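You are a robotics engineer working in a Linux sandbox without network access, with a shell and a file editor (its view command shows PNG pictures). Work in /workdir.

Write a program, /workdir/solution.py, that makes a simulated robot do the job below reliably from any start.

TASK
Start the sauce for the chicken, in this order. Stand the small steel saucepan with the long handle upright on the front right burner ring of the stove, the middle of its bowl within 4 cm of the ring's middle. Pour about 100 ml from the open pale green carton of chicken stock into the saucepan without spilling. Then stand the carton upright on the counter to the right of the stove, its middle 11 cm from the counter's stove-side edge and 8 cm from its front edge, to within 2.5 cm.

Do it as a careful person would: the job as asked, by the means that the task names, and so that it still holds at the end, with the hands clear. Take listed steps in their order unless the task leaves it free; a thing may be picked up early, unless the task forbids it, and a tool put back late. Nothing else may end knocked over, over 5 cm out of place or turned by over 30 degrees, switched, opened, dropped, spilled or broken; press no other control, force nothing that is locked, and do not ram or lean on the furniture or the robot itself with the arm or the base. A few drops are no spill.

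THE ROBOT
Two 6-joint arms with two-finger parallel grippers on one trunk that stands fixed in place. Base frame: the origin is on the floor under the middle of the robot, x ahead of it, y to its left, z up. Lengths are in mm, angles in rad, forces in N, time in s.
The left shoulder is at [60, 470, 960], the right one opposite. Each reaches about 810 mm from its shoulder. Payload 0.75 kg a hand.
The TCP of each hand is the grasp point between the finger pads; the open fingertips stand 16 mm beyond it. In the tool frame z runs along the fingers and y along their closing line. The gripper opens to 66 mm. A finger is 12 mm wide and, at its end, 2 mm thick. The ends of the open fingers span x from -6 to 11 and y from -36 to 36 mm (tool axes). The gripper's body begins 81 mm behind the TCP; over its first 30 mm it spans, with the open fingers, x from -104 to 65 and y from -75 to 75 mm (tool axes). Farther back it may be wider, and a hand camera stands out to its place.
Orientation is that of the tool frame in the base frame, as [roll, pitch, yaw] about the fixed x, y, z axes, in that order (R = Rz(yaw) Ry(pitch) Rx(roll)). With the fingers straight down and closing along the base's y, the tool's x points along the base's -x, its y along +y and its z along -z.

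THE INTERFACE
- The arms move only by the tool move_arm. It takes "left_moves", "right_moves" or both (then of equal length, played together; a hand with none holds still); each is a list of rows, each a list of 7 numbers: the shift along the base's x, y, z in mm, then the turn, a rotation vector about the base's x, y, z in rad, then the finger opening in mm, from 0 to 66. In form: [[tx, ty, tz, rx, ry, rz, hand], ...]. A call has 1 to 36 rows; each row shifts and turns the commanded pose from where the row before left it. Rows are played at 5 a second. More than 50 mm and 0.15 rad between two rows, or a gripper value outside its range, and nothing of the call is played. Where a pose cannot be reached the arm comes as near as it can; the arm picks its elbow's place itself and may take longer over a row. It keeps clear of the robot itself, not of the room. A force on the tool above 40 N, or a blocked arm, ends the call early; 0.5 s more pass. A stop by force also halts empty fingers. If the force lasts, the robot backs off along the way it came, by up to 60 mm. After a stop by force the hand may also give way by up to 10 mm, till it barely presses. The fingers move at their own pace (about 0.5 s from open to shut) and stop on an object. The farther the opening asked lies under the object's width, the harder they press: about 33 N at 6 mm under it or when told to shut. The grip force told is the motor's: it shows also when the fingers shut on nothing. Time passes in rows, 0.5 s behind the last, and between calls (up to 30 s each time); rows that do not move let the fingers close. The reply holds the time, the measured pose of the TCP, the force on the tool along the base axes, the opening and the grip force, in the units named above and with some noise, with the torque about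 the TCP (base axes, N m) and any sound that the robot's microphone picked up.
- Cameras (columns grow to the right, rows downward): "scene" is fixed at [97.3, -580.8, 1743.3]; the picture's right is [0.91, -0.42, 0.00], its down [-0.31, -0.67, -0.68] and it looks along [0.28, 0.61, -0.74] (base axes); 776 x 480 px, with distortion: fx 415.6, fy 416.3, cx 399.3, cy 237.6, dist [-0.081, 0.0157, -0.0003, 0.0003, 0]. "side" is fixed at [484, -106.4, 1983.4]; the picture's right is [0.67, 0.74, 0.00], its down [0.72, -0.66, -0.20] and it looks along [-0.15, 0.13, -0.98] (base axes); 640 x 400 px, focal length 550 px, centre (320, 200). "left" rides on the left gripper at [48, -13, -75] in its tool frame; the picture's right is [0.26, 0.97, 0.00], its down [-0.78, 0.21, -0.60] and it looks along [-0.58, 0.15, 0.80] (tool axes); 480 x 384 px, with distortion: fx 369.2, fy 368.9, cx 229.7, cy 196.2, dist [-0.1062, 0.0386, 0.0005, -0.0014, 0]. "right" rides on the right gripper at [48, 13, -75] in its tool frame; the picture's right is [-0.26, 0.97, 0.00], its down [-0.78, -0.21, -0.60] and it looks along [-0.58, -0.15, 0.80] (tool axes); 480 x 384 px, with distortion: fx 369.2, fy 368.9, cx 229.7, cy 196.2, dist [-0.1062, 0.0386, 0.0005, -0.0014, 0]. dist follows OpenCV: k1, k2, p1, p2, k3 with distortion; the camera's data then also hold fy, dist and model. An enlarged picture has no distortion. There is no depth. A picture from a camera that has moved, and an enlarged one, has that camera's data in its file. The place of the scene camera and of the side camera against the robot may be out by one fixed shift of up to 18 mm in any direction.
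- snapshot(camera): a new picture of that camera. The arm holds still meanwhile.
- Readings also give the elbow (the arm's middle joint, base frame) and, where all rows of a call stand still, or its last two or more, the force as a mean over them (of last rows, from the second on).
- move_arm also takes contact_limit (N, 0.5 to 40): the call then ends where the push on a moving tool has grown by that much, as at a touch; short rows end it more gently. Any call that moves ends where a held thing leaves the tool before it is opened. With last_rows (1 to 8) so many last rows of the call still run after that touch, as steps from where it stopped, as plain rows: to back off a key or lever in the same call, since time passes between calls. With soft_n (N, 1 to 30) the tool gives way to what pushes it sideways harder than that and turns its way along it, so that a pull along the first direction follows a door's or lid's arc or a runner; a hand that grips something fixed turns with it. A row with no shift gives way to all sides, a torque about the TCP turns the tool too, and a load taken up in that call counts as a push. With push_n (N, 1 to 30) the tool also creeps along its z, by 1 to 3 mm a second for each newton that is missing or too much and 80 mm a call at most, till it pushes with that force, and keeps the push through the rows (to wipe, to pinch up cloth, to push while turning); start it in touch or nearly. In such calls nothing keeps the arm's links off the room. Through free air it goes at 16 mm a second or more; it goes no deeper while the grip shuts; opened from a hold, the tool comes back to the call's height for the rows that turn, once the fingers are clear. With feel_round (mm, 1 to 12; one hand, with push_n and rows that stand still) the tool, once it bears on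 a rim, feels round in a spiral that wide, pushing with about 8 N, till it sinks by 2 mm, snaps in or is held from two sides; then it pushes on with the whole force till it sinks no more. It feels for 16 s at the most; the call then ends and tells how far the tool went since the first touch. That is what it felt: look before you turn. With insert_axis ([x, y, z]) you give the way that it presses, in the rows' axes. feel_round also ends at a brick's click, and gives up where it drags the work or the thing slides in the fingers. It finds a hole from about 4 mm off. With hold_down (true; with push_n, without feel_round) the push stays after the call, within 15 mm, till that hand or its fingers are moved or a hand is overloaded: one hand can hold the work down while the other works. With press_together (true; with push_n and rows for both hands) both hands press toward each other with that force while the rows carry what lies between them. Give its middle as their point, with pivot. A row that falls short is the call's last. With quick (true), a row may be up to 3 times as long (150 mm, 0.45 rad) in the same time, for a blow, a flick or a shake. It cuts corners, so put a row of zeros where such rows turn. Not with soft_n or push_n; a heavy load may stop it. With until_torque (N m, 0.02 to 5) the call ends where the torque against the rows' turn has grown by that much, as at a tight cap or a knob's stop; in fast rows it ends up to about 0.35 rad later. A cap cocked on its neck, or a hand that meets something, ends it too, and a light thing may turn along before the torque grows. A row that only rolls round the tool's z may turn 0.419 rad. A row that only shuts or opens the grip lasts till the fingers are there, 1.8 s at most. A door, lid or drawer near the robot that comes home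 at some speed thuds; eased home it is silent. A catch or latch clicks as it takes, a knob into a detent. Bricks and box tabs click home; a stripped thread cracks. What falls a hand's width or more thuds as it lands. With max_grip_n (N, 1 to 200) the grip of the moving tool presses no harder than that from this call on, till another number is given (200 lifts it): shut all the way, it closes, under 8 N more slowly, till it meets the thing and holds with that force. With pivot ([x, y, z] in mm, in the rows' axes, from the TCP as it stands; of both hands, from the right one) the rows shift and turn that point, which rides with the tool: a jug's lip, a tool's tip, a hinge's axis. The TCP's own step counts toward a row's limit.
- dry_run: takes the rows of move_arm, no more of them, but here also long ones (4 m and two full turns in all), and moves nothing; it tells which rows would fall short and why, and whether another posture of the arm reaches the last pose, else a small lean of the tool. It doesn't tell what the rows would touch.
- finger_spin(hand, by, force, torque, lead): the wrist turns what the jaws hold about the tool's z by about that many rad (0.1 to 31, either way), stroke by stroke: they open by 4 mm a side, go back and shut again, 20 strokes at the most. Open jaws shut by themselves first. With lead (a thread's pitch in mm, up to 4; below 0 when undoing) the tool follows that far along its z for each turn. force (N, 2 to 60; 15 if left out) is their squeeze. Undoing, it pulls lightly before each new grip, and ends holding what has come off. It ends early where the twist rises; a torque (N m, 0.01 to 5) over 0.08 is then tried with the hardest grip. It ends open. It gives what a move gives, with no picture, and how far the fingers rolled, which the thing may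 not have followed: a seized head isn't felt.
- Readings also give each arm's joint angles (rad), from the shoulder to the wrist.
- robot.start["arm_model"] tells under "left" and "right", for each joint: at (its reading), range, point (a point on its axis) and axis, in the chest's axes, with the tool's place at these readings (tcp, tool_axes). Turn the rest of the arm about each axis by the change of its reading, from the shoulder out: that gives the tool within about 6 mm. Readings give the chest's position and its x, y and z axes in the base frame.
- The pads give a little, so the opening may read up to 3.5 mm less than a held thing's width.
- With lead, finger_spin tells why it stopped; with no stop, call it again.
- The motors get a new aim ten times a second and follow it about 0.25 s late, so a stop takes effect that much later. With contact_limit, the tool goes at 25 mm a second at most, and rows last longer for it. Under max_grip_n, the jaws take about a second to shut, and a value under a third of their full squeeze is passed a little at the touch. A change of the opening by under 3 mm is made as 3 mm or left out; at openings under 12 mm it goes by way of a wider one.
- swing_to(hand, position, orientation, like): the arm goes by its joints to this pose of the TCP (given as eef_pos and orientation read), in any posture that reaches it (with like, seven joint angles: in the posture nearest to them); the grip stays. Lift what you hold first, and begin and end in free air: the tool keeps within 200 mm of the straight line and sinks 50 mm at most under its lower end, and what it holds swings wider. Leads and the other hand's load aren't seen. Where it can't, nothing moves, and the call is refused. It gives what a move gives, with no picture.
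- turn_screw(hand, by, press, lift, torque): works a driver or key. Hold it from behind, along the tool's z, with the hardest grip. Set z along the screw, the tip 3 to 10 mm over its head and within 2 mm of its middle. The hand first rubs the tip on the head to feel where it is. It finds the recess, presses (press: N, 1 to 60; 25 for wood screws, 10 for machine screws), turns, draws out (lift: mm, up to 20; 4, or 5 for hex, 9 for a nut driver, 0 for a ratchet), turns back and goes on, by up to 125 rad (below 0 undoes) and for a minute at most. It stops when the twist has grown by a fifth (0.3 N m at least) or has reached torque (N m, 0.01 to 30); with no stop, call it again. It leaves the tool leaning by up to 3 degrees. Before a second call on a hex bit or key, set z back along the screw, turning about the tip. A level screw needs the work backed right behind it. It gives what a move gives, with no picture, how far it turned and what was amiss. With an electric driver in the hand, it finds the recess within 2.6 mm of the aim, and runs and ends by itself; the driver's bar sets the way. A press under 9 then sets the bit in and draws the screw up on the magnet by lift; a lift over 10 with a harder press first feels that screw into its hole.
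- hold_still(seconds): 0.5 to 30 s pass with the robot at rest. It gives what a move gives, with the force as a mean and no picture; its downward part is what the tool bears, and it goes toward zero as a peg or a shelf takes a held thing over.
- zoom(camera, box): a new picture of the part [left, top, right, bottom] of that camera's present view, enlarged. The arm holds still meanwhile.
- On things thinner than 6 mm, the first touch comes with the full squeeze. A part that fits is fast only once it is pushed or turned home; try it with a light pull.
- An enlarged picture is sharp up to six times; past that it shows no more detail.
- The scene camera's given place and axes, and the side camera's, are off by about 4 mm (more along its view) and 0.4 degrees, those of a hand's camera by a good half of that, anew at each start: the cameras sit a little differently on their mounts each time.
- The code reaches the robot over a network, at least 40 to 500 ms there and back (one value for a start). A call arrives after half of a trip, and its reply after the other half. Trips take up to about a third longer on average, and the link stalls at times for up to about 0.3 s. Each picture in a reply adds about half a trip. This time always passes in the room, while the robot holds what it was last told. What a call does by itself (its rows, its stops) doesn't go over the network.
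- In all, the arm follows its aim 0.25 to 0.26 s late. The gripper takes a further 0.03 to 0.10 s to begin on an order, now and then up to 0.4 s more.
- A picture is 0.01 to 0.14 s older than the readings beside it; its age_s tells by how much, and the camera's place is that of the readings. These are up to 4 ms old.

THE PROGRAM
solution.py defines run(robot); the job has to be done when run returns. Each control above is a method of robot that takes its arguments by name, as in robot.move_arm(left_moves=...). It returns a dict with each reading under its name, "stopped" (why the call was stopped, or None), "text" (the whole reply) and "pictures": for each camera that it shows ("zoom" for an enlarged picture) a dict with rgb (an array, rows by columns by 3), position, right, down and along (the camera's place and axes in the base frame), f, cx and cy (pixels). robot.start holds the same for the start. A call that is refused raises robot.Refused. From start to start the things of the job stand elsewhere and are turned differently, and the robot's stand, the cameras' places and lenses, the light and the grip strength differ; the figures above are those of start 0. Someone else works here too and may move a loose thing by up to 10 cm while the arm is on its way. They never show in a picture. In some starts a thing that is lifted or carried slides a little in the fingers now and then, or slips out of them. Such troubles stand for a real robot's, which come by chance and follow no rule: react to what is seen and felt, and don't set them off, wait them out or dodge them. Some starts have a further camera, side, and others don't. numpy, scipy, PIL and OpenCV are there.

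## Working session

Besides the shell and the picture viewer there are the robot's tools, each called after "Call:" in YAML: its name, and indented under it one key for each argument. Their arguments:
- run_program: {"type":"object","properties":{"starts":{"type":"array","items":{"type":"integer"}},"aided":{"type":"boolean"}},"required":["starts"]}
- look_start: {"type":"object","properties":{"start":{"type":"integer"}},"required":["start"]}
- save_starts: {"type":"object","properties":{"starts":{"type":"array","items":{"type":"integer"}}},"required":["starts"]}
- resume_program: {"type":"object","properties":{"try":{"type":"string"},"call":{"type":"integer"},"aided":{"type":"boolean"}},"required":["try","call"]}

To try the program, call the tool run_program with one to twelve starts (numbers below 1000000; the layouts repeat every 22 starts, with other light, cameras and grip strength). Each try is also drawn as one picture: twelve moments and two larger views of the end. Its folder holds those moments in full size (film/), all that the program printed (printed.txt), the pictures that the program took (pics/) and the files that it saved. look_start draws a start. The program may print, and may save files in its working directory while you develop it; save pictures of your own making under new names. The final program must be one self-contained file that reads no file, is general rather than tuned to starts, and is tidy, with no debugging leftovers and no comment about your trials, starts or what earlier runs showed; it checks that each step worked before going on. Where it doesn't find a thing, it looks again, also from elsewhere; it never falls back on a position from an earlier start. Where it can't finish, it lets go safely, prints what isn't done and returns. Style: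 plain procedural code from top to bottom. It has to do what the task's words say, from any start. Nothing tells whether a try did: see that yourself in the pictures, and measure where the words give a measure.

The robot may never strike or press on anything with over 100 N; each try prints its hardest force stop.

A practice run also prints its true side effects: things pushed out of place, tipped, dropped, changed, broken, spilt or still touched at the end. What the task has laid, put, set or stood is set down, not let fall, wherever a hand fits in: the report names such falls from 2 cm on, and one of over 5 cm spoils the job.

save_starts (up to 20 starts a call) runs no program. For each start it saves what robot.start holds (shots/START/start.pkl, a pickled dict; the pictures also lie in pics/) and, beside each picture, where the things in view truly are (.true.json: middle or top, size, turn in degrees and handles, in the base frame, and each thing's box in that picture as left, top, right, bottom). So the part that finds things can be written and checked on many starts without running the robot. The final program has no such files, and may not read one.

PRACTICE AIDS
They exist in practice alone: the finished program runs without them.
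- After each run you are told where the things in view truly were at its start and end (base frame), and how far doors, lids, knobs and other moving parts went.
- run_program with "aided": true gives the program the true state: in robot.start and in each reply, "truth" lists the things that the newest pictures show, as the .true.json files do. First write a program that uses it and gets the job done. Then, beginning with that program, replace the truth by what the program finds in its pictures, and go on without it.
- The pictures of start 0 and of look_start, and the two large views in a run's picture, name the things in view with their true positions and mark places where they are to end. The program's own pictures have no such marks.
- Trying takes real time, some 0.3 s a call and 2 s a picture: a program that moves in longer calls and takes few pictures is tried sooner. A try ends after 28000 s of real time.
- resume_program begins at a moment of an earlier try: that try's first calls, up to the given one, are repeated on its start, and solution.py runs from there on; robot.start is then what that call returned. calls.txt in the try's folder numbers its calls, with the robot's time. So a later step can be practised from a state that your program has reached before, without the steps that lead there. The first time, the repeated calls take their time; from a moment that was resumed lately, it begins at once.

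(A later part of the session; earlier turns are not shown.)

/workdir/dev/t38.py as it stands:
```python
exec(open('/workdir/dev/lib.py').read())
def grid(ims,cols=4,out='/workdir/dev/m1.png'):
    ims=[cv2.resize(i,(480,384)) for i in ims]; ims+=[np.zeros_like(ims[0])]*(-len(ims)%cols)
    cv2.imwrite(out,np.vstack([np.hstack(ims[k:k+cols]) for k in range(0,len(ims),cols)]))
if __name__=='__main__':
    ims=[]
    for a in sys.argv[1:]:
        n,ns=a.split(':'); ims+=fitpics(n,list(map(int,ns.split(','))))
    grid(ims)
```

```bash
cd /workdir; cat src/p3*.py src/p4*.py
```

```text
# ---------------------------------------------------------------- pictures

def camera_pose(picture):
    u, _, vt = np.linalg.svd(np.column_stack([picture[k] for k in ("right", "down", "along")]))
    result = pose(picture["position"])
    result[:3, :3] = u @ vt
    return result


def project(view, points):
    seen = apply(np.linalg.inv(view["eye"]), points)
    x, y = np.moveaxis(np.clip(seen[..., :2] / np.maximum(seen[..., 2:], 5), -1.5, 1.5), -1, 0)
    k1, k2, p1, p2, k3 = view.get("dist", np.zeros(5))
    r2 = x * x + y * y
    k = 1 + r2 * (k1 + r2 * (k2 + r2 * k3))
    u = view["cx"] + view["f"] * (x * k + 2 * p1 * x * y + p2 * (r2 + 2 * x * x))
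    v = view["cy"] + view.get("fy", view["f"]) * (y * k + p1 * (r2 + 2 * y * y) + 2 * p2 * x * y)
    return np.stack([u, v], -1) - 0.5


def sample(image, pixels):
    """The image's values at any array of pixel places; zero outside it."""
    flat = np.asarray(pixels, np.float32).reshape(-1, 2)
    padded = np.pad(flat, ((0, -len(flat) % 2048), (0, 0))).reshape(-1, 2048, 2)
    values = cv2.remap(image, padded, None, cv2.INTER_LINEAR).reshape(-1, *image.shape[2:])
    return values[:len(flat)].reshape(*pixels.shape[:-1], *image.shape[2:])


def finger_hull(side, opening):
    inner = opening / 2 - 2
    return np.array([(x, side * (inner + y), z) for z, xs, ys in
                     ((18, (-3, 12), (0, 6)), (-45, (-16, 30), (0, 30))) for x in xs for y in ys])


def as_view(camera, picture):
    """A picture with its camera's corrected pose, and the part that the fingers leave free."""
    view = dict(picture, camera=camera, eye=camera_pose(picture) @ state["correction"][camera])
    view["image"] = cv2.GaussianBlur(picture["rgb"].astype(np.float32), (0, 0), 0.8)
    view["free"] = np.ones(picture["rgb"].shape[:2], np.float32)
    view["pivot"] = view["eye"][:3, 3]
    if camera in SHOULDER:
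        tool = camera_pose(picture) @ np.linalg.inv(state["mount"][camera])
        view["pivot"] = tool[:3, 3]
        for side in (-1, 1):
            hull = project(view, apply(tool, finger_hull(side, opening_now(camera))))
            cv2.fillConvexPoly(view["free"], cv2.convexHull(hull.astype(np.int32)), 0)
    return view


def look(camera, points=None):
    """A new picture; with points, an enlarged one of the part that holds them."""
    robot = state["robot"]
    if points is not None:
        whole = robot.start["pictures"][camera]
        eye = tool_now(camera) @ state["mount"][camera] if camera in SHOULDER else camera_pose(whole)
        pixels = project(dict(whole, eye=eye @ state["correction"][camera]), points)
        size = whole["rgb"].shape[1::-1]
        low, high = np.clip(pixels.min(0), 0, size), np.clip(pixels.max(0), 0, size)
        if (high - low).min() > 20:
            reply = robot.zoom(camera=camera, box=[int(v) for v in (*low, *high)])
            return as_view(camera, reply["pictures"]["zoom"])
    return as_view(camera, robot.snapshot(camera=camera)["pictures"][camera])


# ---------------------------------------------------------------- fitting outlines to pictures
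# A guess has seven numbers: an upright thing's place and yaw, and the turn by which the camera
# (for a hand's camera, the whole hand) is off its reading.

def guess_of(where, error=(0, 0, 0)):
    return np.r_[where[:3, 3], yaw_of(where), error]


def pose_of(guess):
    return pose(guess[:3], Z * guess[3])


def eye_in(view, guess):
    """The camera's pose in the frame of the guessed thing."""
    eye = pose(view["pivot"], guess[4:]) @ pose(-view["pivot"]) @ view["eye"]
    return np.linalg.inv(pose_of(guess)) @ eye


def as_read(guess, offset):
    """The reading at which the hand truly has the pose `offset` in the guessed thing's frame."""
    return stepped(pose_of(guess) @ offset, np.zeros(3), -guess[4:])


def drawn(view, guesses, points):
    """The pixels of a thing's points for each guess."""
    guesses = np.atleast_2d(guesses)
    undo = Rotation.from_rotvec(-guesses[:, 4:])
    axes = (undo * Rotation.from_rotvec(guesses[:, 3:4] * Z)).as_matrix()
    origin = undo.apply(guesses[:, :3] - view["pivot"]) + view["pivot"]
    return project(view, points @ axes.transpose(0, 2, 1) + origin[:, None])


def direction_field(view, thin):
    """At each pixel the doubled angle of its edge, or thin bright line, weighted by its clearness."""
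    if ("field", thin) not in view:
        image = np.sqrt(view["image"] + 10)
        if thin:
            xx, yy, xy = (cv2.Sobel(image.mean(-1), -1, *d) for d in ((2, 0), (0, 2), (1, 1)))
            field = np.dstack([xx - yy, 2 * xy]) * ((xx + yy < 0) / (np.hypot(xx - yy, 2 * xy) + 1))[..., None]
        else:
            gx, gy = (cv2.Sobel(image, -1, *d) for d in ((1, 0), (0, 1)))
            xx, yy, xy = (gx * gx).sum(-1), (gy * gy).sum(-1), (gx * gy).sum(-1)
            field = np.dstack([yy - xx, -2 * xy]) / (xx + yy + 6)[..., None]
        view["field", thin] = field * view["free"][..., None]
    return view["field", thin]


def agreement(view, outline, guesses, blur, every=1):
    """How well, from -1 to 1, the outline runs along the picture's edges for each guess."""
    field = cv2.GaussianBlur(direction_field(view, outline is ring_outline), (0, 0), max(blur, 0.7))
    curves = [curve[::every] for curve in outline(eye_in(view, guesses.mean(0))[:3, 3])]
    inner = np.concatenate([np.arange(len(curve)) > 0 for curve in curves])[1:]
    scores = []
    for part in np.array_split(guesses, len(guesses) // 1000 + 1):
        pixels = drawn(view, part, np.vstack(curves)).astype(np.float32)
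        u, v = np.moveaxis(unit(np.diff(pixels, axis=1)[:, inner]), -1, 0)
        edges = sample(field, pixels[:, 1:][:, inner])
        scores.append((edges[..., 0] * (u * u - v * v) + edges[..., 1] * 2 * u * v).mean(1))
    return np.concatenate(scores)


def search(view, outline, expected, spread, count=2500):
    """The guess near the expected one that fits best, by narrowing down a cloud of guesses."""
    random, points = np.random.default_rng(0), np.vstack(outline(eye_in(view, expected)[:3, 3]))
    moved = drawn(view, expected + np.diag(spread), points) - drawn(view, expected, points)
    unsure = np.median(np.linalg.norm(moved, axis=-1), axis=1).max()
    guesses = expected + spread * random.normal(size=(count, 7))
    for step in 0.12 * 0.62 ** np.arange(7):
        merit = agreement(view, outline, guesses, step * unsure)
        merit *= np.exp(-0.01 * (((guesses - expected) / spread) ** 2).sum(1))
        best = guesses[np.argsort(-merit)[:count // 25]]
        mixed = random.choice(best, (3, count // 2))
        scatter = 0.35 * (mixed[1] - mixed[2]) + step * spread * random.normal(size=mixed[0].shape)
        guesses = np.vstack([best, mixed[0] + scatter])
    return best[0]


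def trace(view, pixels, reach, thin):
    """Search across a drawn curve for the edge, or the thin bright line, that it stands for."""
    normal = unit(np.gradient(pixels, axis=0)) @ [[0, 1], [-1, 0]]
    offsets = np.arange(-reach - 3, reach + 3.1, 0.5)
    across = pixels[:, None] + offsets[:, None] * normal[:, None]
    colour, free = sample(view["image"], across), sample(view["free"], across) > 0.99
    if thin:
        grey = colour.mean(-1)
        strength = 2 * np.maximum(grey[:, 6:-6] - np.maximum(grey[:, :-12], grey[:, 12:]), 0)
    else:
        strength = np.linalg.norm(colour[:, 8:-4] - colour[:, 4:-8], axis=-1)
    strength, offsets = np.sqrt(strength) * (free[:, :-12] & free[:, 12:]), offsets[6:-6]
    backed = strength + 2 * gaussian_filter1d(strength, 2, axis=0, mode="nearest")
    best = (backed * np.exp(-0.25 * (offsets / reach) ** 2)).argmax(1).clip(1, len(offsets) - 2)
    before, peak, after = (strength[np.arange(len(best)), best + k] for k in (-1, 0, 1))
    fine = np.clip(0.5 * (after - before) / np.maximum(2 * peak - before - after, 1e-3), -1, 1)
    in_view = free[:, free.shape[1] // 2]
    found = pixels + normal * (offsets[best] + 0.5 * fine)[:, None]
    return found, normal, np.clip(peak ** 2 / 12 - 0.3, 0, 1) * in_view, in_view


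def refine(view, outline, guess, expected, spread):
    """Lay an outline exactly on the edges near it; also gives the share of it that lies on one."""
    for reach in (4, 3, 2):
        curves = outline(eye_in(view, guess)[:3, 3])
        traced = [trace(view, drawn(view, guess, curve)[0], reach, outline is ring_outline)
                  for curve in curves]
        found, normal, weight, in_view = map(np.concatenate, zip(*traced))

        def gaps(guess):
            return ((drawn(view, guess, np.vstack(curves))[0] - found) * normal).sum(1)

        for scale in (reach / 2, reach / 3):
            trust = 0.5 * weight / np.hypot(1, gaps(guess) / scale)
            guess = least_squares(lambda g: np.r_[trust * gaps(g), (g - expected) / spread], guess,
                                  x_scale=spread, max_nfev=4).x
    (u, v), edges = normal.T, sample(direction_field(view, outline is ring_outline), found)
    along = edges[:, 0] * (v * v - u * u) - edges[:, 1] * 2 * u * v
    on_edge = (np.abs(gaps(guess)) < 1.3) & (along > 0.35)
    return guess, on_edge.sum() / max(in_view.sum(), 0.4 * len(in_view))


def locate(view, outline, expected, spread):
    """The best guess within about `spread` of the expected one, and its share on edges."""
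    spread = np.maximum(spread, 1e-5)
    return refine(view, outline, search(view, outline, expected, spread), expected, spread)


def likely_places(view, outline, cue, middle, half, yaws, count):
    """The best few separate guesses from a sweep over a patch of the worktop."""
    step = 5.
    xs, ys = (np.array_split(np.arange(m - h, m + h + 1, step), 4) for m, h in zip(middle, half))
    tiles = [np.array([(x, y, WORKTOP, yaw, 0, 0, 0) for x in some_xs for y in some_ys])
             for some_xs, some_ys, yaw in itertools.product(xs, ys, yaws)]
    blur = 0.4 * step * view["f"] / np.linalg.norm(view["eye"][:3, 3] - (*middle, WORKTOP))
    scores = np.concatenate([agreement(view, outline, tile, blur, every=2) + 0.3 * cue(view, tile)
                             for tile in tiles])
    guesses, chosen = np.vstack(tiles), []
    for _ in range(count):
        chosen.append(guesses[scores.argmax()])
        scores[np.linalg.norm(guesses[:, :2] - chosen[-1][:2], axis=1) < 16] = -1
    return chosen


# ---------------------------------------------------------------- outlines, as seen from `eye`

def line(a, b, n):
    return np.array(a, float) + np.linspace(0.04, 0.96, n)[:, None] * np.subtract(b, a)


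def arc(radius, height, n, middle=0., half=3.1):
    t = middle + np.linspace(-half, half, n)
    return np.column_stack([radius * np.cos(t), radius * np.sin(t), np.full(n, height)])


def ring_outline(eye):
    return [arc(radius, 0, int(0.8 * radius)) + (x, y, 0) for x, y, radius in RINGS]


def rim_outline(eye):
    return [arc(PAN_RADIUS, PAN_HEIGHT, 90), arc(WALL_RADIUS, WALL_TOP, 90)]


def handle_outline(eye):
    axis = line((100, 0, handle_height(100)), (HANDLE_END, 0, handle_height(HANDLE_END)), 40)
    across = HANDLE_RADIUS * unit(np.cross(axis[-1] - axis[0], eye - axis[0]))
    return [axis + across, axis - across]


def pan_outline(eye):
    return rim_outline(eye) + handle_outline(eye)


def carton_outline(eye):
    """The carton's silhouette, and the mouth of its spout."""
    corners = CARTON_HALF * [(1, 1), (-1, 1), (-1, -1), (1, -1)]
    facing = [eye[1] > CARTON_HALF[1], eye[0] < -CARTON_HALF[0],
              eye[1] < -CARTON_HALF[1], eye[0] > CARTON_HALF[0]]
    curves = [arc(SPOUT_RADIUS, SPOUT_TOP, 24)] if eye[2] > SPOUT_TOP + 15 else []
    for k in range(4):
        a, b = corners[k], corners[(k + 1) % 4]
        if facing[k]:
            curves.append(line((*a, 0), (*b, 0), 12))
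        if facing[k] != (eye[2] > CARTON_HEIGHT):
            curves.append(line((*a, CARTON_HEIGHT), (*b, CARTON_HEIGHT), 24))
        if facing[k] != facing[k - 1]:
            curves.append(line((*a, 0), (*a, CARTON_HEIGHT), 40))
    return curves


def finger_outline(eye):
    """The right hand's open fingers, in its tool frame."""
    far, near = 1 - OPEN / 2, 1 + OPEN / 2
    edges = [((9.7, far, 16), (20.7, far, -20), 30), ((9.7, near, 16), (17, near + 9.6, -15), 25)]
    for y in (far, near):
        edges += [((9.7, y, 16), (-0.5, y, 16), 10), ((-0.5, y, 16), (-10.7, y, -35), 40)]
    return [line(*edge) for edge in edges]


# ---------------------------------------------------------------- choosing views, grips and ways
# An approach is a list of tool poses in a thing's frame. From the first two the hand looks at the
# thing, then it comes straight down; the last is the grip.

def plan_view(hand, target, headings, slopes, distances, obstacles=()):
    """A posture from which the hand's camera looks at a point; earlier choices are preferred."""
    obstacles = surroundings() + list(obstacles)
    above_fingers = turn(np.cross(unit((0.03, -0.12, 1)), Z)) @ np.linalg.inv(state["mount"][hand])
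    options = []
    for choice in itertools.product(*map(enumerate, (headings, slopes, distances))):
        ranks, (heading, slope, distance) = zip(*choice)
        sight = pose(target, Z * heading * DEG) @ turn(Y * (90 + slope) * DEG) @ pose(-Z * distance)
        for roll in np.arange(-3, 4) * 0.5:
            q = joints_for(hand, sight @ turn(Z * (roll - np.pi / 2)) @ above_fingers)
            if q is not None:
                cost = 0.3 * sum(ranks) + 0.15 * abs(roll) + 6 * max(0, 0.25 - ease(q[None]))
                options.append((cost, q))
    for _, q in sorted(options, key=lambda option: option[0]):
        if arm_clearance(hand, [q], obstacles) > 30:
            return q
    return None


def handle_approaches():
    """Approaches to the pan's handle with their costs; a slanting grip lets the pan droop least."""
    approaches = []
    for pitch, roll, flip in itertools.product((45, 55, 30, 15, 0, -15, -30, -45),
                                               (0, -15, 15, -30, 30), (0, 180)):
        if flip or pitch >= 30:
            grip = (pose((HANDLE_GRIP, 0, handle_height(HANDLE_GRIP)), X * roll * DEG)
                    @ turn(Y * (180 + pitch) * DEG) @ turn(Z * flip * DEG))
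            cost = abs(abs(pitch) - 43) / 50 + abs(roll) / 40
            approaches.append((cost, [pose(Z * z) @ grip for z in (100, 55, 0)]))
    return approaches


def carton_approaches():
    """Approaches to the top of the carton's wide faces, with their costs."""
    approaches = []
    for (cost, pitch, x), (extra, back, side) in itertools.product(
            ((0, 50, 10), (0.4, 65, 10), (0.8, 80, 10), (0.5, 45, 16), (1.2, 40, 22)),
            ((0, -50, 30), (0, -50, -30), (0.3, -20, 30), (0.3, -20, -30), (0.6, 10, 0))):
        grip = pose((x, 0, 137), Y * (90 + pitch) * DEG)
        shifts = (back, side, 80), (-4, 0, 55), (0, 0, 0)
        approaches.append((cost + extra, [pose(shift) @ grip for shift in shifts]))
    return approaches


def pouring_grip():
    return pose((-12, 0, 100), Y * 108 * DEG)


def tilted_carton(tilt):
    """The carton's pose, from a spot in the pan, as it tilts to its left; its lip leads the way."""
    angles = np.array([0, 25, 45, 55, 65, 80]) * DEG
    back = np.interp(tilt, angles, [125, 75, 24, 12, 8, 5])
    height = np.interp(tilt, angles, [210, 210, 202, 192, 180, 160])
    return pose((0, -back, height), -X * tilt) @ pose((0, -SPOUT_RADIUS, -SPOUT_TOP))


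def pouring_goals(pan):
    """The easiest ways to pour, each as a cost and the carton's poses as it tilts."""
    grip, obstacles, goals = pouring_grip(), surroundings(but="carton"), []
    off_middle = (0, (0, 0, 0)), (0.6, (-12, -10, 0)), (1.6, (-26, -20, 0))
    for heading, (cost, shift) in itertools.product(np.arange(-48, 80, 6), off_middle):
        spot = standing(*pan[:2, 3], heading * DEG) @ pose(shift)
        places = [spot @ tilted_carton(tilt * DEG) for tilt in range(0, 113, 8)]
        qs = joints_along("right", [place @ grip for place in places])
        if qs is not None:
            gap = min(arm_clearance("right", qs, obstacles),
                      load_clearance(places, carton_balls(), obstacles))
            if gap > 6:
                goals.append((cost + 8 * max(0, 0.4 - ease(qs)) + max(0, 25 - gap) / 8, places))
    return sorted(goals, key=lambda goal: goal[0])[:5]


def standing_goals(place, costs, rise):
    """Goals at a place in the stove's frame, for yaws in degrees with their costs."""
    return [(cost, [pose(Z * z) @ on_stove(place, yaw * DEG) for z in (0, rise / 2, rise)])
            for yaw, cost in costs]


def way_between(start, end, turned, lead, bow):
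    """Poses of a lifted thing: with lead 1 it turns first, with -1 last; it bows to the robot."""
    way = []
    for s in np.linspace(0, 1, 17):
        spin, shift = s + lead * min(s, 1 - s), s - lead * min(s, 1 - s)
        x, y = start[:2, 3] + shift * (end - start)[:2, 3] - (bow * np.sin(np.pi * s), 0)
        way.append(standing(x, y, yaw_of(start) + spin * turned, WORKTOP + LIFT))
    return way


def plan_move(name, starts, approaches, goals, hands=("right",), q=None):
    """The easiest way to take a thing from one of its poses to one of the goals; None if none."""
    balls = pan_balls() if name == "pan" else carton_balls()
    obstacles, ways = surroundings(but=name, worktop=False), []
    for start, (cost, ending), lead, bow in itertools.product(starts, goals, (0, 1, -1), (0, 40)):
        at_first = load_clearance([pose(Z * LIFT) @ start], balls, obstacles)
        for turned in (yaw_of(ending[0]) - yaw_of(start)) % (2 * np.pi) - np.array([0, 2 * np.pi]):
            if abs(turned) < 4.2:
                way = way_between(start, ending[0], turned, lead, bow)
                gap = load_clearance(way, balls, obstacles)
                if gap > min(12, at_first - 2):
                    extra = 0.1 * abs(turned) + bow / 200 + max(0, 45 - gap) / 30
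                    ways.append((cost + extra, start, way, ending))
    options = []
    for hand, first, (cost, approach) in itertools.product(hands, starts, approaches):
        qs = joints_along(hand, through([first @ p for p in approach[:1] + approach], 40, 0.2), q)
        if qs is not None:
            options += [(cost + way_cost, hand, approach, qs, start, way, ending)
                        for way_cost, start, way, ending in ways if start is first]
    obstacles, best = surroundings(but=name), None
    for cost, hand, approach, qs, start, way, ending in sorted(options, key=lambda o: o[0]):
        if best and cost >= best["cost"]:
            break
        if joints_for(hand, ending[0] @ approach[-1], qs[-1]) is None:
            continue
        onward = joints_along(hand, [place @ approach[-1] for place in way + ending], qs[-1])
        if onward is not None:
            qs = np.vstack([qs, onward])
            gap = arm_clearance(hand, qs, obstacles)
            cost += 8 * max(0, 0.25 - ease(qs)) + max(0, 35 - gap) / 15 + max(0, 10 - gap) / 3
            if gap > -6 and not (best and cost >= best["cost"]):
                best = dict(cost=cost, name=name, hand=hand, approach=approach, qs=qs,
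                            start=start, way=way, ending=ending)
    return best


def both_ways_round(carton):
    return [carton, carton @ turn(Z * np.pi)]


def plan_pan_to_ring():
    """The handle is left pointing away from the carton's side, and over the stove if it can be.

    On a ring at the end of the pouring arm's reach, the pan stands a little towards that arm.
    """
    to_arm = (SHOULDER["right"] - state["stove"][:3, 3])[:2]
    place = unit(to_arm) * np.interp(np.linalg.norm(to_arm), (740, 790), (0, 12))
    yaws = [(yaw, abs(yaw - 105) / 120) for yaw in (75, 90, 110, 130, 150, 170, 190)]
    return plan_move("pan", [state["pan"]], handle_approaches(), standing_goals(place, yaws, 50),
                     SHOULDER)


def plan_pouring(carton, goals):
    approaches = [(cost, poses + [pouring_grip()]) for cost, poses in carton_approaches()]
    return plan_move("carton", both_ways_round(carton), approaches, goals)


def plan_carton_to_stage(goals):
    """To a pose at the counter's corner from which the carton can be taken for pouring."""
    pours = [(yaw, plan_pouring(on_stove(STAGE, yaw * DEG), goals)) for yaw in range(-30, 61, 15)]
    yaws = [(yaw, pour["cost"]) for yaw, pour in pours if pour]
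    return plan_move("carton", both_ways_round(state["carton"]), carton_approaches(),
                     standing_goals(STAGE, yaws, 55))


def plan_carton_to_place(starts, approaches, rise, q=None):
    yaws = [(yaw, abs(yaw) / 150) for yaw in range(-45, 106, 15)]
    return plan_move("carton", starts, approaches, standing_goals(CARTON_PLACE, yaws, rise), q=q)
```

```bash
cd /workdir; cat src/p5*.py src/p6*.py
```

```text
# ---------------------------------------------------------------- finding things

def spread_in(view, yaw=0.):
    """How far a guess may be off; a hand's camera is less sure of its pose than the fixed one."""
    if view["camera"] == "scene":
        return np.array([4, 4, 2, yaw, 0.001, 0.001, 0.001])
    return np.array([9, 9, 7, yaw, 0.04, 0.04, 0.02])


def box(where, half, height):
    return apply(where, list(itertools.product((-half[0], half[0]), (-half[1], half[1]), (0, height))))


def brightness(view, guesses, points):
    """The picture's brightness at a thing's points for each guess; negative where out of sight."""
    pixels = drawn(view, guesses, points)
    return np.where(sample(view["free"], pixels) > 0.99, sample(view["image"], pixels).mean(-1), -1)


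def no_cue(view, guesses):
    return 0


def bare_steel(view, guesses):
    """From 0 to 1, along how much of the pan's rim the picture is clearly brighter inside."""
    inside, outside = (brightness(view, guesses, arc(radius, PAN_HEIGHT, 60)) for radius in (62, 88))
    seen = np.minimum(inside, outside) >= 0
    return (seen & (inside > 1.25 * outside + 8)).sum(1) / np.maximum(seen.sum(1), 20)


def dark_mouth(view, guesses):
    """From 0 to 1, how much darker the mouth of the carton's spout is than the top all round it."""
    mouth = brightness(view, guesses, arc(4, SPOUT_TOP - 3, 6)).min(1)
    top = np.sort(brightness(view, guesses, arc(22, CARTON_HEIGHT, 16)), axis=1)[:, 2]
    return np.maximum(top - mouth, 0) / (top + 20) * (mouth >= 0)


def fit_stove(camera, guess):
    """Each fit takes a close picture; it gives the guess and a mark, at least 1 if it is good."""
    view = look(camera, apply(pose_of(guess), np.vstack(ring_outline(None)) * 1.15))
    spread = np.maximum(spread_in(view), [8, 8, 10, 0, 0.007, 0.007, 0.007])
    guess, share = locate(view, ring_outline, guess, spread)
    return view, guess, share / 0.3


def fit_pan(camera, guess):
    view = look(camera, box(pose_of(guess), (HANDLE_END, HANDLE_END), PAN_HEIGHT))
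    guess, _ = locate(view, rim_outline, guess, spread_in(view))
    turned = guess + np.outer(np.arange(240) * 1.5 * DEG, np.eye(7)[3])
    scores = [agreement(view, handle_outline, part, 1.5) for part in np.split(turned, 12)]
    guess, share = locate(view, pan_outline, turned[np.argmax(scores)], spread_in(view, 0.02))
    return view, guess, (share + 0.35 * bare_steel(view, guess)[0]) / 0.83


def fit_carton(camera, guess):
    view = look(camera, box(pose_of(guess), CARTON_HALF + 30, SPOUT_TOP + 20))
    guess, share = locate(view, carton_outline, guess, spread_in(view, 0.12))
    return view, guess, (share + 0.4 * dark_mouth(view, guess)[0]) / 0.83


def lookouts(target):
    """Names cameras to search with, and takes the hands to one viewpoint after another."""
    yield "scene"
    for hand, heading in (("right", 10), ("left", -50), ("right", 40), ("left", -15)):
        q = plan_view(hand, target, heading + np.array([0, -20, 20]), (50, 40, 60), (340, 420, 520, 680))
        if q is not None:
            travel(hand, q)
            yield hand
            draw_back()
    yield "scene"


def find(name):
    """Search the part of the worktop where a thing can be, and note where it stands."""
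    outline, cue, fit, yaws, middle, half = {
        "stove": (ring_outline, no_cue, fit_stove, [0], (550, -50), (250, 550)),
        "pan": (rim_outline, bare_steel, fit_pan, [0], (0, 160), (200, 360)),
        "carton": (carton_outline, dark_mouth, fit_carton, np.arange(0, 180, 15) * DEG,
                   (-40, -240), (150, 200))}[name]
    patch = standing(*middle, 0) if name == "stove" else on_stove(middle)
    last_seen, state[name] = state[name], None
    for camera in lookouts(patch[:3, 3] + Z * 70):
        view = look(camera, box(patch, np.add(half, 50), SPOUT_TOP))
        guesses, fits = likely_places(view, outline, cue, patch[:2, 3], half, yaws, 4), []
        if last_seen is not None:
            guesses.insert(1, guess_of(last_seen))
        for guess in guesses:
            view, guess, mark = fit(camera, guess)
            as_expected = last_seen is not None and apart(pose_of(guess), last_seen) < 30
            fits.append((view, guess, mark + 0.15 * as_expected))
            if mark > 1.2:
                break
        view, guess, mark = max(fits, key=lambda found: found[2])
        if mark >= 1:
            state[name] = standing(*guess[:2], guess[3])
            if camera == "scene" and name == "stove":
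                eye = state[name] @ eye_in(view, guess)
                state["correction"][camera] = np.linalg.inv(camera_pose(view)) @ eye
            elif camera == "scene":
                sight = guess[:3] + Z * PAN_HEIGHT - view["eye"][:3, 3]
                state[name][:2, 3] += sight[:2] * (WORKTOP - guess[2]) / sight[2]
            return
    raise Trouble(f"the {name} is not to be seen")


def take_bearings():
    """Measure the stove with the right hand, so that the fixed camera agrees with the arm."""
    places = []
    for heading in (50, 15, 80, -15):
        target = apply(state["stove"], (0, 50, 0))
        q = plan_view("right", target, heading + np.array([0, -12, 12]), (55, 65, 45), (350, 400, 460))
        if q is not None and len(places) < 2:
            travel("right", q)
            guess, share = locate(look("right"), ring_outline, guess_of(state["stove"]),
                                  [14, 14, 7, 0, 0.05, 0.05, 0.03])
            if share > 0.4:
                places.append(guess[:2])
    if places:
        shift = pose((*np.mean(places, axis=0) - state["stove"][:2, 3], 0))
        eye = camera_pose(state["robot"].start["pictures"]["scene"])
        state["correction"]["scene"] = np.linalg.inv(eye) @ shift @ eye @ state["correction"]["scene"]
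        state["stove"] = shift @ state["stove"]
    draw_back()


def calibrate_right_camera():
    """Find how the camera sits on its mount from where it sees its own fingers."""
    mount = state["mount"]["right"]
    view = as_view("right", state["robot"].start["pictures"]["right"])
    view.update(eye=mount, pivot=mount[:3, 3], free=np.ones_like(view["free"]))
    guess, share = locate(view, finger_outline, np.zeros(7), [2.2, 2.2, 2.2, 0, 0.004, 0.004, 0.004])
    if share > 0.45:
        state["correction"]["right"] = np.linalg.inv(mount) @ eye_in(view, guess)


# ---------------------------------------------------------------- taking and setting down

def line_up(plan):
    """Bring the hand over the thing by its own camera; gives the thing's place as the arm has it."""
    name, hand, approach = plan["name"], plan["hand"], plan["approach"]
    outline, least, within = (pan_outline, 0.42, 4) if name == "pan" else (carton_outline, 0.55, 1.5)
    guess, spread = guess_of(plan["start"]), np.array([10, 10, 7, 0.05, 0.04, 0.04, 0.02])
    for k, hover in enumerate(approach[:1] + approach[1:2] * 4):
        move(hand, [as_read(guess, hover)])
        settle(hand, as_read(guess, hover))
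        guess, share = locate(look(hand), outline, guess, spread)
        if share < least or apart(pose_of(guess), plan["start"]) > 30:
            raise Trouble(f"the {name} is not where it was")
        spread = np.array([5, 5, 4, 0.02, 0.015, 0.015, 0.01])
        miss, spin = step_between(tool_now(hand), as_read(guess, hover))
        if k and abs(miss @ pose_of(guess)[:3, 1]) < within and abs(spin[2]) < within / 60:
            break
    return guess


def take(plan):
    """Grip the thing and lift it; note how it sits in the hand and how far the reading is off."""
    name, hand, approach = plan["name"], plan["hand"], plan["approach"]
    least, most = (6, 20) if name == "pan" else (50, 62)
    travel(hand, plan["qs"][0])
    guess = line_up(plan)
    state["rise"][hand] = approach[1][2, 3] - approach[-1][2, 3]
    for offset in approach[2:]:
        tool = as_read(guess, offset)
        arrived = follow(hand, [tool], 7., 0.05)
        settle(hand, tool, within=3., tries=2)
        if not arrived or np.linalg.norm(step_between(tool_now(hand), tool)[0]) > 9:
            raise Trouble(f"the fingers did not come down beside the {name}")
    if not least < set_grip(hand, 0) < most:
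        raise Trouble(f"the fingers did not close on the {name}")
    bias = np.clip(guess[:2] - plan["start"][:2, 3], -16, 16)
    state["load"] = dict(name=name, hand=hand, least=least, bias=pose((*bias, 0)),
                         grip=np.linalg.inv(standing(*guess[:2], guess[3])) @ tool_now(hand))
    for _ in range(4):
        carry(plan["way"][:1])
        if load_now()[2, 3] > WORKTOP + LIFT / 2:
            return
    raise Trouble(f"the {name} does not come up")


def load_now():
    load = state["load"]
    return np.linalg.inv(load["bias"]) @ tool_now(load["hand"]) @ np.linalg.inv(load["grip"])


def holding():
    return state["load"] is not None and opening_now(state["load"]["hand"]) > state["load"]["least"]


def carry(places, mm=10., rad=0.06, exactly=False):
    """Take the held thing through poses."""
    load = state["load"]
    tools = [load["bias"] @ place @ load["grip"] for place in places]
    arrived = follow(load["hand"], tools, mm, rad, holding)
    if not holding():
        raise Trouble(f"the {load['name']} slipped out of the fingers")
    if not arrived:
        raise Trouble(f"the {load['name']} met something on its way")
    if exactly:
        settle(load["hand"], tools[-1], within=2.5)


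def set_down():
    """Lower the held thing until the hand sinks no more, then ease the pressure.

    The pan goes no lower than it stood, because a push on its handle would tip it.
    """
    hand, step = state["load"]["hand"], 4
    lowest = 3 if state["load"]["name"] == "pan" else -25
    heights = [load_now()[2, 3] - WORKTOP]
    while heights[-1] > lowest and holding() and move(hand, [pose(-step * Z) @ tool_now(hand)]):
        heights.append(load_now()[2, 3] - WORKTOP)
        patience = 3 if heights[-1] < 5 else 7
        if len(heights) > patience and heights[-1 - patience] - heights[-1] < 4:
            break
    lag = step * (len(heights) - 1) - (heights[0] - heights[-1])
    if lag > 14:
        move(hand, [pose(Z * (lag - 12)) @ tool_now(hand)], mm=8)
    state[state["load"]["name"]] = standing(*load_now()[:2, 3], yaw_of(load_now()))


def let_go():
    """Set down whatever is held, open the hands and lift them clear."""
    if holding():
        set_down()
    state["load"] = None
    for hand in SHOULDER:
        before, rise = tool_now(hand), state["rise"][hand]
        if state["grip"][hand] < OPEN:
            set_grip(hand, OPEN)
        if rise:
            follow(hand, [pose(Z * (rise + 8)) @ before], 10., 0.06)
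        state["rise"][hand] = 0


def shift_thing(plan, what):
    if plan is None:
        raise Trouble(f"there is no way to take {what}")
    take(plan)
    carry(plan["way"], exactly=True)
    let_go()
```

```bash
cd /workdir; cat src/p7*.py src/p8*.py; cat dev/mk.sh; cat dev/e_slide.py
```

```text
# ---------------------------------------------------------------- pouring

def capacity(tilt):
    """The ml that stay in the carton at a tilt."""
    heights = np.linspace(0, CAVITY[2], 100)
    surface = LIP_DEPTH * np.sin(tilt) + max(CAVITY[2] * np.cos(tilt), SPOUT_TOP * np.cos(tilt))
    depths = np.clip((surface - heights * np.cos(tilt)) / np.sin(tilt), 0, CAVITY[1])
    return depths.mean() * CAVITY[0] * CAVITY[2] / 1000


def tilt_now():
    return np.arccos(load_now()[2, 2])


def watch_pan(guess):
    """A close picture of the pan from the left hand, and the rim's place in it."""
    view = look("left", apply(pose_of(guess), np.vstack([arc(100, PAN_HEIGHT, 12), arc(90, 0, 12)])))
    guess, share = locate(view, rim_outline, guess, [3, 3, 2, 0, 0.01, 0.01, 0.005])
    if share < 0.45 or apart(pose_of(guess), state["pan"]) > 30:
        raise Trouble("the pan is not where it was")
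    return view, guess


def floor_tint(view, guess):
    """The yellowness at points of the pan's floor; not a number where the floor is hidden."""
    xs, ys = np.meshgrid(*[np.linspace(-POOL_RADIUS, POOL_RADIUS, 61)] * 2)
    points = np.column_stack([xs.ravel(), ys.ravel(), np.full(xs.size, FLOOR_HEIGHT + 2)])
    eye = eye_in(view, guess)[:3, 3]
    at_rim = points + (eye - points) * (PAN_HEIGHT - points[:, 2:]) / (eye[2] - points[:, 2:])
    pixels = drawn(view, guess, points)[0]
    seen = ((np.hypot(*points.T[:2]) < POOL_RADIUS) & (np.hypot(*at_rim.T[:2]) < WALL_RADIUS - 4)
            & (sample(view["free"], pixels) > 0.99))
    if seen.mean() < 0.1:
        raise Trouble("the pan's floor is not to be seen")
    _, green, blue = np.log(sample(view["image"], pixels) + 15).T
    return np.where(seen, green - blue, np.nan).reshape(xs.shape)


def covered_share(tint, dry):
    """The share of the floor that is clearly yellower than what it mirrored when dry."""
    wet = np.clip(cv2.dilate(np.nan_to_num(dry), np.ones((5, 5))) + 0.2, 0.42, 0.54)
    return (tint > wet)[np.isfinite(tint)].mean()


def tilt_on(spot, tilt, ml):
    """Tilt so much further that about so many ml leave the carton; gives the new tilt."""
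    tilts = tilt + np.linspace(0, 4 * DEG, 21)
    tilt = np.interp(ml, [capacity(tilt) - capacity(t) for t in tilts], tilts)
    if tilt > 120 * DEG:
        raise Trouble("the carton is empty")
    carry([spot @ tilted_carton(tilt)], mm=8., rad=0.02)
    return tilt


def pour(spot):
    """Tilt in small steps until the wanted amount has left the carton.

    The first pool on the pan's floor tells how full the carton was, and from then on its tilt
    tells what is left in it. A pool is measured once the splashes round it have run off.
    """
    view = look("left")
    _, guess = watch_pan(locate(view, rim_outline, guess_of(state["pan"]), spread_in(view))[0])
    carry([spot @ tilted_carton(tilt * DEG) for tilt in range(0, 45, 4)])
    view, guess = watch_pan(guess)
    dry, tilt, share, fills = floor_tint(view, guess), tilt_now(), 0, []
    while state["fill"] is None:
        tilt = tilt_on(spot, tilt, 18 if share > 0.03 else 24)
        for seconds in (2, 22):
            wait(seconds)
            view, guess = watch_pan(guess)
            share = covered_share(floor_tint(view, guess), dry)
            if share < 0.03:
                break
        state["poured"] = POOL_ML * share
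        fills.append(capacity(tilt_now()) + state["poured"])
        if share > 0.7:
            state["fill"] = max(fills[-2:])
    while True:
        state["poured"] = max(state["poured"], state["fill"] - capacity(tilt_now()))
        if state["poured"] > WANTED_ML - 12:
            return
        missing = capacity(tilt) - (state["fill"] - WANTED_ML) - 4
        tilt = tilt_on(spot, tilt, np.clip(missing, 6, 24))
        wait(12 if missing < 24 else 2)
        _, guess = watch_pan(guess)


def right_carton(spot):
    """Tilt the carton back along the way it came, and let its lip drip off over the pan."""
    for end, seconds in ((55 * DEG, 4), (0, 0.5)):
        if tilt_now() > end:
            tilts = np.arange(end, tilt_now(), 4 * DEG)[::-1]
            carry([spot @ tilted_carton(tilt) for tilt in tilts], mm=10., rad=0.05)
            wait(seconds)


def pour_stock(plan):
    """Pour while the left hand watches the pan, then stand the carton in its place."""
    spot = plan["ending"][0] @ np.linalg.inv(tilted_carton(0))
    balls = np.vstack([arm_balls("right", q) for q in plan["qs"][::2]])
    swept = np.array([(x, y, 0, 0, r, z - r, z + r) for x, y, z, r in balls])
    busy = [(np.eye(4), swept)] + [carton_blocks(place) for place in plan["ending"]]
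    q = plan_view("left", apply(state["pan"], Z * 35), yaw_of(spot) / DEG - np.array([85, 65, 105, 45]),
                  (54, 48, 60), (300, 360, 430, 500), busy)
    if q is None:
        raise Trouble("there is no place from which to watch the pan")
    travel("left", q)
    take(plan)
    carry(plan["way"])
    try:
        pour(spot)
    finally:
        if holding():
            right_carton(spot)
            onward = None
            if state["poured"] > 0.75 * WANTED_ML:
                onward = plan_carton_to_place([load_now()], [(0, [state["load"]["grip"]])], 100,
                                              joints_now("right"))
            carry(onward["way"] if onward else plan["way"][::-1], exactly=True)
    let_go()


# ---------------------------------------------------------------- the job

def begin(robot):
    pictures = robot.start["pictures"]
    state.clear()
    state.update(robot=robot, reading=robot.start, stove=None, pan=None, carton=None, load=None,
                 fill=None, poured=0., moves=dict(pan=0, carton=0),
                 grip=dict.fromkeys(SHOULDER, OPEN), rise=dict.fromkeys(SHOULDER, 0),
                 correction={camera: np.eye(4) for camera in pictures})
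    state["mount"] = {hand: np.linalg.inv(tool_now(hand)) @ camera_pose(pictures[hand])
                      for hand in SHOULDER}


def steps_left():
    """What is still to do, by the latest look. A second go at a step is judged less strictly."""
    def placed(name, place, strict, lenient):
        within = lenient if state["moves"][name] > 1 or (name == "pan" and state["poured"]) else strict
        return state[name] is not None and apart(state[name], on_stove(place)) < within

    done = {"stand the pan on the ring": placed("pan", (0, 0), 26, 32),
            "pour the stock": state["poured"] > 0.75 * WANTED_ML,
            "stand the carton in its place": placed("carton", CARTON_PLACE, 14, 18)}
    return [step for step in done if not done[step]]


def look_round():
    draw_back()
    if state["stove"] is None:
        find("stove")
        take_bearings()
    for name in ("pan", "carton"):
        find(name)
        draw_back()


def do_step(step):
    if step == "stand the pan on the ring":
        shift_thing(plan_pan_to_ring(), "the pan to the ring")
        state["moves"]["pan"] += 1
    elif step == "pour the stock":
        goals = pouring_goals(state["pan"])
        plan = plan_pouring(state["carton"], goals)
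        if plan and (plan["cost"] < 3 or apart(state["carton"], on_stove(STAGE)) < 25):
            pour_stock(plan)
            state["moves"]["carton"] = 1
        else:
            shift_thing(plan_carton_to_stage(goals), "the carton for pouring")
    else:
        plan = plan_carton_to_place(both_ways_round(state["carton"]), carton_approaches(), 55)
        shift_thing(plan, "the carton to its place")
        state["moves"]["carton"] += 1


def run(robot):
    begin(robot)
    calibrate_right_camera()
    troubles = 0
    for _ in range(14):
        try:
            look_round()
            if not steps_left():
                print(f"Done: about {state['poured']:.0f} ml are in the pan.")
                return
            do_step(steps_left()[0])
        except (Trouble, robot.Refused) as trouble:
            print(f"Trouble: {trouble}.")
            let_go()
            troubles += 1
            if troubles == 7:
                break
    print("Not done:", "; ".join(steps_left()))
#!/bin/bash
# usage: mk.sh [experiment.py]   (with the dev logger)
cd /workdir; cat src/p[1-8]*.py "$@" dev/shim.py > solution.py; python3 -m py_compile solution.py

_move=move
def move(hand,*a,**k):
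    held=state['load'] is not None and state['load']['hand']==hand
    if held and 'seen' not in state['load']:
        state['load']['seen']=1; state['robot'].snapshot(camera=hand)
    r=_move(hand,*a,**k)
    if held and sys._getframe(1).f_code.co_name=='follow':
        state['load']['seen']+=1
        if state['load']['name']=='carton' or state['load']['seen']%2==0: state['robot'].snapshot(camera=hand)
    return r
```

```bash
cd /workdir; cat dev/lib.py; echo ------; cat dev/shim.py; echo -----; cat dev/t39.py; echo ----; cat dev/ed.py; ls runs | tail -30
```

```text
import sys,time,pickle,glob; sys.path.insert(0,'/workdir/dev')
exec(''.join(open(f).read() for f in sorted(glob.glob('/workdir/src/p[1-8]*.py'))))
from pics import load
from mont import mont
from geo import shot
np.set_printoptions(precision=2, suppress=True, linewidth=200)
def pic_of(x):
    p=list(x['reply']['pictures'].values())[0]
    return p if p['rgb'].ndim==3 else dict(p,rgb=cv2.imdecode(p['rgb'],1))
def view_of(run,x):
    """rebuild a view from a log entry"""
    class R: start=run['start']
    begin(R); state['reading']=x['reading']
    for k in ('correction','stove','pan','carton'):
        if k in x['st']: state[k]=x['st'][k]
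    return as_view(x['kw']['camera'],pic_of(x))
def overlay(view,curves,eye=None,s=2,col=(0,255,0),im=None):
    if im is None: im=cv2.resize(view['rgb'][...,::-1],None,fx=s,fy=s,interpolation=cv2.INTER_CUBIC)
    for c in curves:
        for p in (project(view,c,eye)+.5)*s-.5:
            if np.abs(p).max()<5000: cv2.circle(im,tuple(np.int32(p*16)),16,col,-1,cv2.LINE_AA,4)
    return im
def over(view,guess,curves,s=2,col=(0,255,0),im=None):
    if im is None: im=cv2.resize(view['rgb'][...,::-1],None,fx=s,fy=s,interpolation=cv2.INTER_CUBIC)
    for c in curves:
        for p in (drawn(view,guess,c)[0]+.5)*s-.5:
            if np.abs(p).max()<5000: cv2.circle(im,tuple(np.int32(p*16)),18,col,-1,cv2.LINE_AA,4)
    return im
def entry(R,n): return [x for x in R['log'] if x['n']==n][0]
def plot(series,w=600,h=480,xstep=2,title=''):
    im=np.full((h,w,3),255,np.uint8); X_=np.concatenate([s[0] for s in series]); Y_=np.concatenate([s[1] for s in series])
    x0,x1,y0,y1=X_.min(),X_.max(),np.nanmin(Y_),np.nanmax(Y_); fx=lambda x:40+(x-x0)/(x1-x0)*(w-50); fy=lambda y:h-25-(y-y0)/(y1-y0+1e-9)*(h-40)
    for x in np.arange(np.ceil(x0/xstep)*xstep,x1,xstep): cv2.line(im,(int(fx(x)),0),(int(fx(x)),h-20),(220,220,220)); cv2.putText(im,f'{x:g}',(int(fx(x))-8,h-5),0,.4,(0,0,0))
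    for y in np.linspace(y0,y1,6): cv2.putText(im,f'{y:.3g}',(0,int(fy(y))+4),0,.4,(0,0,0))
    cols=[(200,0,0),(0,140,0),(0,0,220),(0,140,200),(160,0,160),(130,130,0),(0,0,0),(120,120,120)]
    for i,s in enumerate(series):
        cv2.polylines(im,[np.int32(np.c_[fx(np.asarray(s[0])),fy(np.nan_to_num(s[1]))]*16)],False,cols[i%8],1,cv2.LINE_AA,4); cv2.putText(im,str(s[2]),(w-130,14+13*i),0,.4,cols[i%8])
    cv2.putText(im,title,(45,14),0,.5,(0,0,0)); return im
def loadr(name): return pickle.load(open(glob.glob(f'/workdir/runs/{name}*/log.pkl')[0],'rb'))
OUT=dict(ring=ring_outline,rim=rim_outline,pan=pan_outline,carton=carton_outline)
def fitpic(R,n,s=1,k=-1):
    x=entry(R,n); v=view_of(R,x)
    if not x.get('fits'): im=cv2.resize(v['rgb'][...,::-1],None,fx=s,fy=s); txt=f'{n}'
    else:
        o,g,sh,e=x['fits'][k]; im=over(v,g,OUT[o](eye_in(v,g)[:3,3]),s=s); txt=f'{n} {o} {sh:.2f}'
    im=np.ascontiguousarray(im); cv2.putText(im,txt,(3,16),0,.6,(0,0,255),2); return im
def fitpics(name,ns,cols=4,h=384):
    R=loadr(name); ims=[fitpic(R,n) for n in ns]; return [cv2.resize(i,(480,384)) if i.shape[0]!=384 else i for i in ims]
def moves(name,a,b):
    for x in loadr(name)['log']:
        if x['call']=='move_arm' and a<=x['n']<=b:
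            h='left' if 'left_moves' in x['kw'] else 'right'; r=np.array(x['kw'][h+'_moves']); y=x['reply']
            print(x['n'],x['tag'],h[0],len(r),r[:,:3].sum(0).round(1),(np.array(y[h+'_eef_pos'])-x['reading'][h+'_eef_pos']).round(1),y[h+'_eef_pos'],np.round(y[h+'_wrist_force']),y[h+'_gripper_width'])
------

import copy, pickle, traceback, sys
cv2.setNumThreads(1)
np.set_printoptions(precision=1, suppress=True, linewidth=200)
LOG=[]; NOTE=[]
def note(*a): NOTE.append(' '.join(map(str,(state['robot'].n,)+a))); open('notes.txt','w').write('\n'.join(NOTE)+'\n')
class Spy:
    def __init__(s,r): s.r=r; s.start=r.start; s.Refused=r.Refused; s.truth={}; s.keep(r.start); s.n=0
    def keep(s,x):
        for t in x.get('truth') or []: s.truth[t['name']]=t
    def __getattr__(s,k):
        def f(**kw):
            x=getattr(s.r,k)(**kw); s.keep(x); s.n+=1
            if x.get('stopped'): note('STOP',x['stopped'])
            extra=[l for l in x['text'].split('\n') if not l.startswith(('left','right','chest','t:','taken','truth')) and 'times' not in l and 'stops so far' not in l and 'stopped in' not in l]
            if extra: note('TEXT',extra)
            y=dict(x); y.pop('truth',0); y['pictures']={a:dict(b,rgb=cv2.imencode('.jpg',b['rgb'],[1,96])[1]) for a,b in (x.get('pictures') or {}).items()}
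            LOG.append(dict(n=s.n,call=k,kw=kw,reply=y,true={a:true_pose(a) for a in ('stove','pan','carton')} if y['pictures'] else None,tag=sys._getframe(2).f_code.co_name,reading=state.get('reading') and {a:b for a,b in state['reading'].items() if a not in('pictures','truth','text')},
                            st={a:copy.deepcopy(state[a]) for a in ('stove','pan','carton','mount','correction','load','poured','fill') if a in state}))
            return x
        return f
def true_pose(name):
    t=state['robot'].truth.get({'stove':'front right burner','pan':'small saucepan','carton':'stock carton'}[name])
    if t is None: return None
    if name=='stove': return standing(*t['top'][:2],0)
    y=t['yaw']*DEG
    if name=='pan': return standing(t['centre'][0]-84*np.cos(y),t['centre'][1]-84*np.sin(y),y)
    return standing(*t['centre'][:2],y+np.pi,912)
_locate=locate
def locate(view,outline,expected,spread):
    g,sh=_locate(view,outline,expected,spread); o=outline.__name__[:-8]
    T=true_pose({'ring':'stove','rim':'pan'}.get(o,o)) if o!='finger' else None
    d=g[:3] if T is None else g[:3]-T[:3,3]; a=g[3] if T is None else wrap(2*(g[3]-yaw_of(T)))/2
    note('  ',sys._getframe(1).f_code.co_name,view['camera'],o,'at' if T is None else 'err',d,f'{a/DEG:.1f}',g[4:]/DEG,f'sh {sh:.2f}')
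    if LOG: LOG[-1].setdefault('fits',[]).append((o,g,sh,expected))
    return g,sh
_take=take
def take(plan):
    note('TAKE',plan['name'],plan['hand'],'cost %.1f'%plan['cost'],plan['approach'][-1][:3,2],plan['approach'][0][:3,3],plan['approach'][0][:3,2],'to yaw %.0f'%(yaw_of(plan['ending'][0])/DEG))
    _take(plan); note('  held',state['load']['grip'][:3,3],opening_now(plan['hand']),'bias',state['load']['bias'][:2,3])
_set_down=set_down
def set_down():
    a=load_now()[:3,3]; _set_down(); note('  down from',a-state['stove'][:3,3],'to',load_now()[:3,3]-state['stove'][:3,3],'tilt %.1f'%(tilt_now()/DEG))
_find=find
def find(name):
    _find(name); T=true_pose(name); S=true_pose('stove')
    if name!='stove': note('FOUND',name,state[name][:2,3]-state['stove'][:2,3],'%.0f'%(yaw_of(state[name])/DEG),'' if T is None or S is None else f'true {T[:2,3]-S[:2,3]}')
def marked(f):
    def g(camera,guess):
        r=f(camera,guess); NOTE[-1]+=f' mark {r[2]:.2f}'
        if len(NOTE)>1 and 'fit_pan' in NOTE[-2] and ' rim ' in NOTE[-2]: NOTE.pop(-2)
        return r
    return g
fit_pan,fit_carton,fit_stove=map(marked,(fit_pan,fit_carton,fit_stove))
_bear=take_bearings
def take_bearings():
    _bear(); S=true_pose('stove'); note('STOVE',state['stove'][:2,3],'' if S is None else S[:2,3])
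def stock_level(view, guess):
    eye, heights = eye_in(view, guess)[:3, 3], np.arange(4, 26, 0.2)
    wall = np.array([arc(70.5, z, 160, np.arctan2(-eye[1], -eye[0]), 0.8) for z in heights])
    colours = sample(view["image"], drawn(view, guess, wall.reshape(-1, 3))[0]).reshape(*wall.shape)
    light, tint = np.log(colours[..., 1] + 10), (colours[..., 1] - colours[..., 2]) / (colours.sum(-1) + 150)
    dip = np.minimum(light[:-14], light[14:]) - light[7:-7]
    drop = (tint[:-14] - tint[14:]) * (tint[:-14] > 0.11)
    score = gaussian_filter1d((np.clip(dip / 0.06, 0, 1) + np.clip(drop / 0.2, 0, 1)).mean(1), 2)
    return heights[7:-7][score.argmax()], score.max()
_floor=floor_tint
def floor_tint(view,guess):
    t=_floor(view,guess); state.setdefault('dry0',t)
    z,sc=stock_level(view,guess); NOTE.pop()
    if len(NOTE)>1 and NOTE[-1].count(" cov 0.00") and NOTE[-2].count(' cov 0.00'): NOTE.pop()
    note(f"   t{state['reading']['t']:.0f} tilt {tilt_now()/DEG:.2f} cap {capacity(tilt_now()):.0f} cov {covered_share(t,state['dry0']):.2f} lvl {z:.1f} {sc:.2f} rim {LOG[-1]['fits'][-1][2]:.2f} prev {state['poured']:.0f} lip",apply(load_now(),(0,11,177))-state['pan'][:3,3])
    return t
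_rc=right_carton
def right_carton(spot):
    _rc(spot)
    try:
        g=[e for e in LOG if e.get('fits')][-1]['fits'][-1][1]; wait(8); v,g=watch_pan(g); NOTE.pop(); note('AUDIT level %.1f %.2f'%stock_level(v,g),'est %.0f fill %s'%(state['poured'],state['fill']))
    except Exception as e: note('AUDIT',e)
_print=print
def print(*a): note('PRINT',*a); _print(*a)
_run=run
def run(robot):
    spy=Spy(robot)
    try: _run(spy)
    finally:
        pickle.dump(dict(start=robot.start,log=LOG),open('log.pkl','wb')); open('notes.txt','w').write('\n'.join(NOTE)+'\n')
-----
exec(open('/workdir/dev/t38.py').read().split('\nif __name__')[0])
def holds(R):
    out=[]
    for x in R['log']:
        if x['call']=='snapshot' and x['st'].get('load') and x['kw']['camera']==x['st']['load']['hand']:
            key=x['st']['load']['grip'][0,3]
            if not out or out[-1][0]!=key: out.append((key,[]))
            out[-1][1].append(x)
    return [o[1] for o in out]
if __name__=='__main__':
    R=loadr(sys.argv[1]); ims=[]
    for H in holds(R):
        for k in np.linspace(0,len(H)-1,8).astype(int) if len(H)<20 else list(range(0,12,2))+list(np.linspace(12,len(H)-1,10).astype(int)):
            im=cv2.resize(pic_of(H[k])['rgb'][...,::-1],(240,192)); cv2.putText(im,str(H[k]['n']),(3,16),0,.6,(0,0,255),2); ims.append(im)
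    mont(ims,'/workdir/dev/m1.png',8)
----
def sub(f,a,b):
    import glob
    f=glob.glob(f'/workdir/src/{f}*.py')[0] if len(f)==2 else f
    s=open(f).read(); assert s.count(a)==1,(f,a,s.count(a)); open(f,'w').write(s.replace(a,b))
def redef(f,name,new):
    """replace a top-level function"""
    import glob,re
    f=glob.glob(f'/workdir/src/{f}*.py')[0]; s=open(f).read()
    m=re.search(r'^def '+name+r'\(.*?(?=^\S|\Z)'.replace('.*?','[^\n]*\n.*?'),s,re.S|re.M); assert m,name
    open(f,'w').write(s[:m.start()]+(new.strip('\n')+'\n\n\n' if new.strip() else '')+s[m.end():])
010_start0
011_start1
011_start3
012_start3
013_start3
014_start3
015_start3
015_start8
015_start9
016_start9
017_start44
017_start45
017_start50
017_start52
017_start54
017_start58
017_start59
017_start64
018_start46
018_start48
018_start49
018_start51
018_start55
018_start56
018_start57
018_start60
018_start61
018_start62
018_start63
018_start65
```

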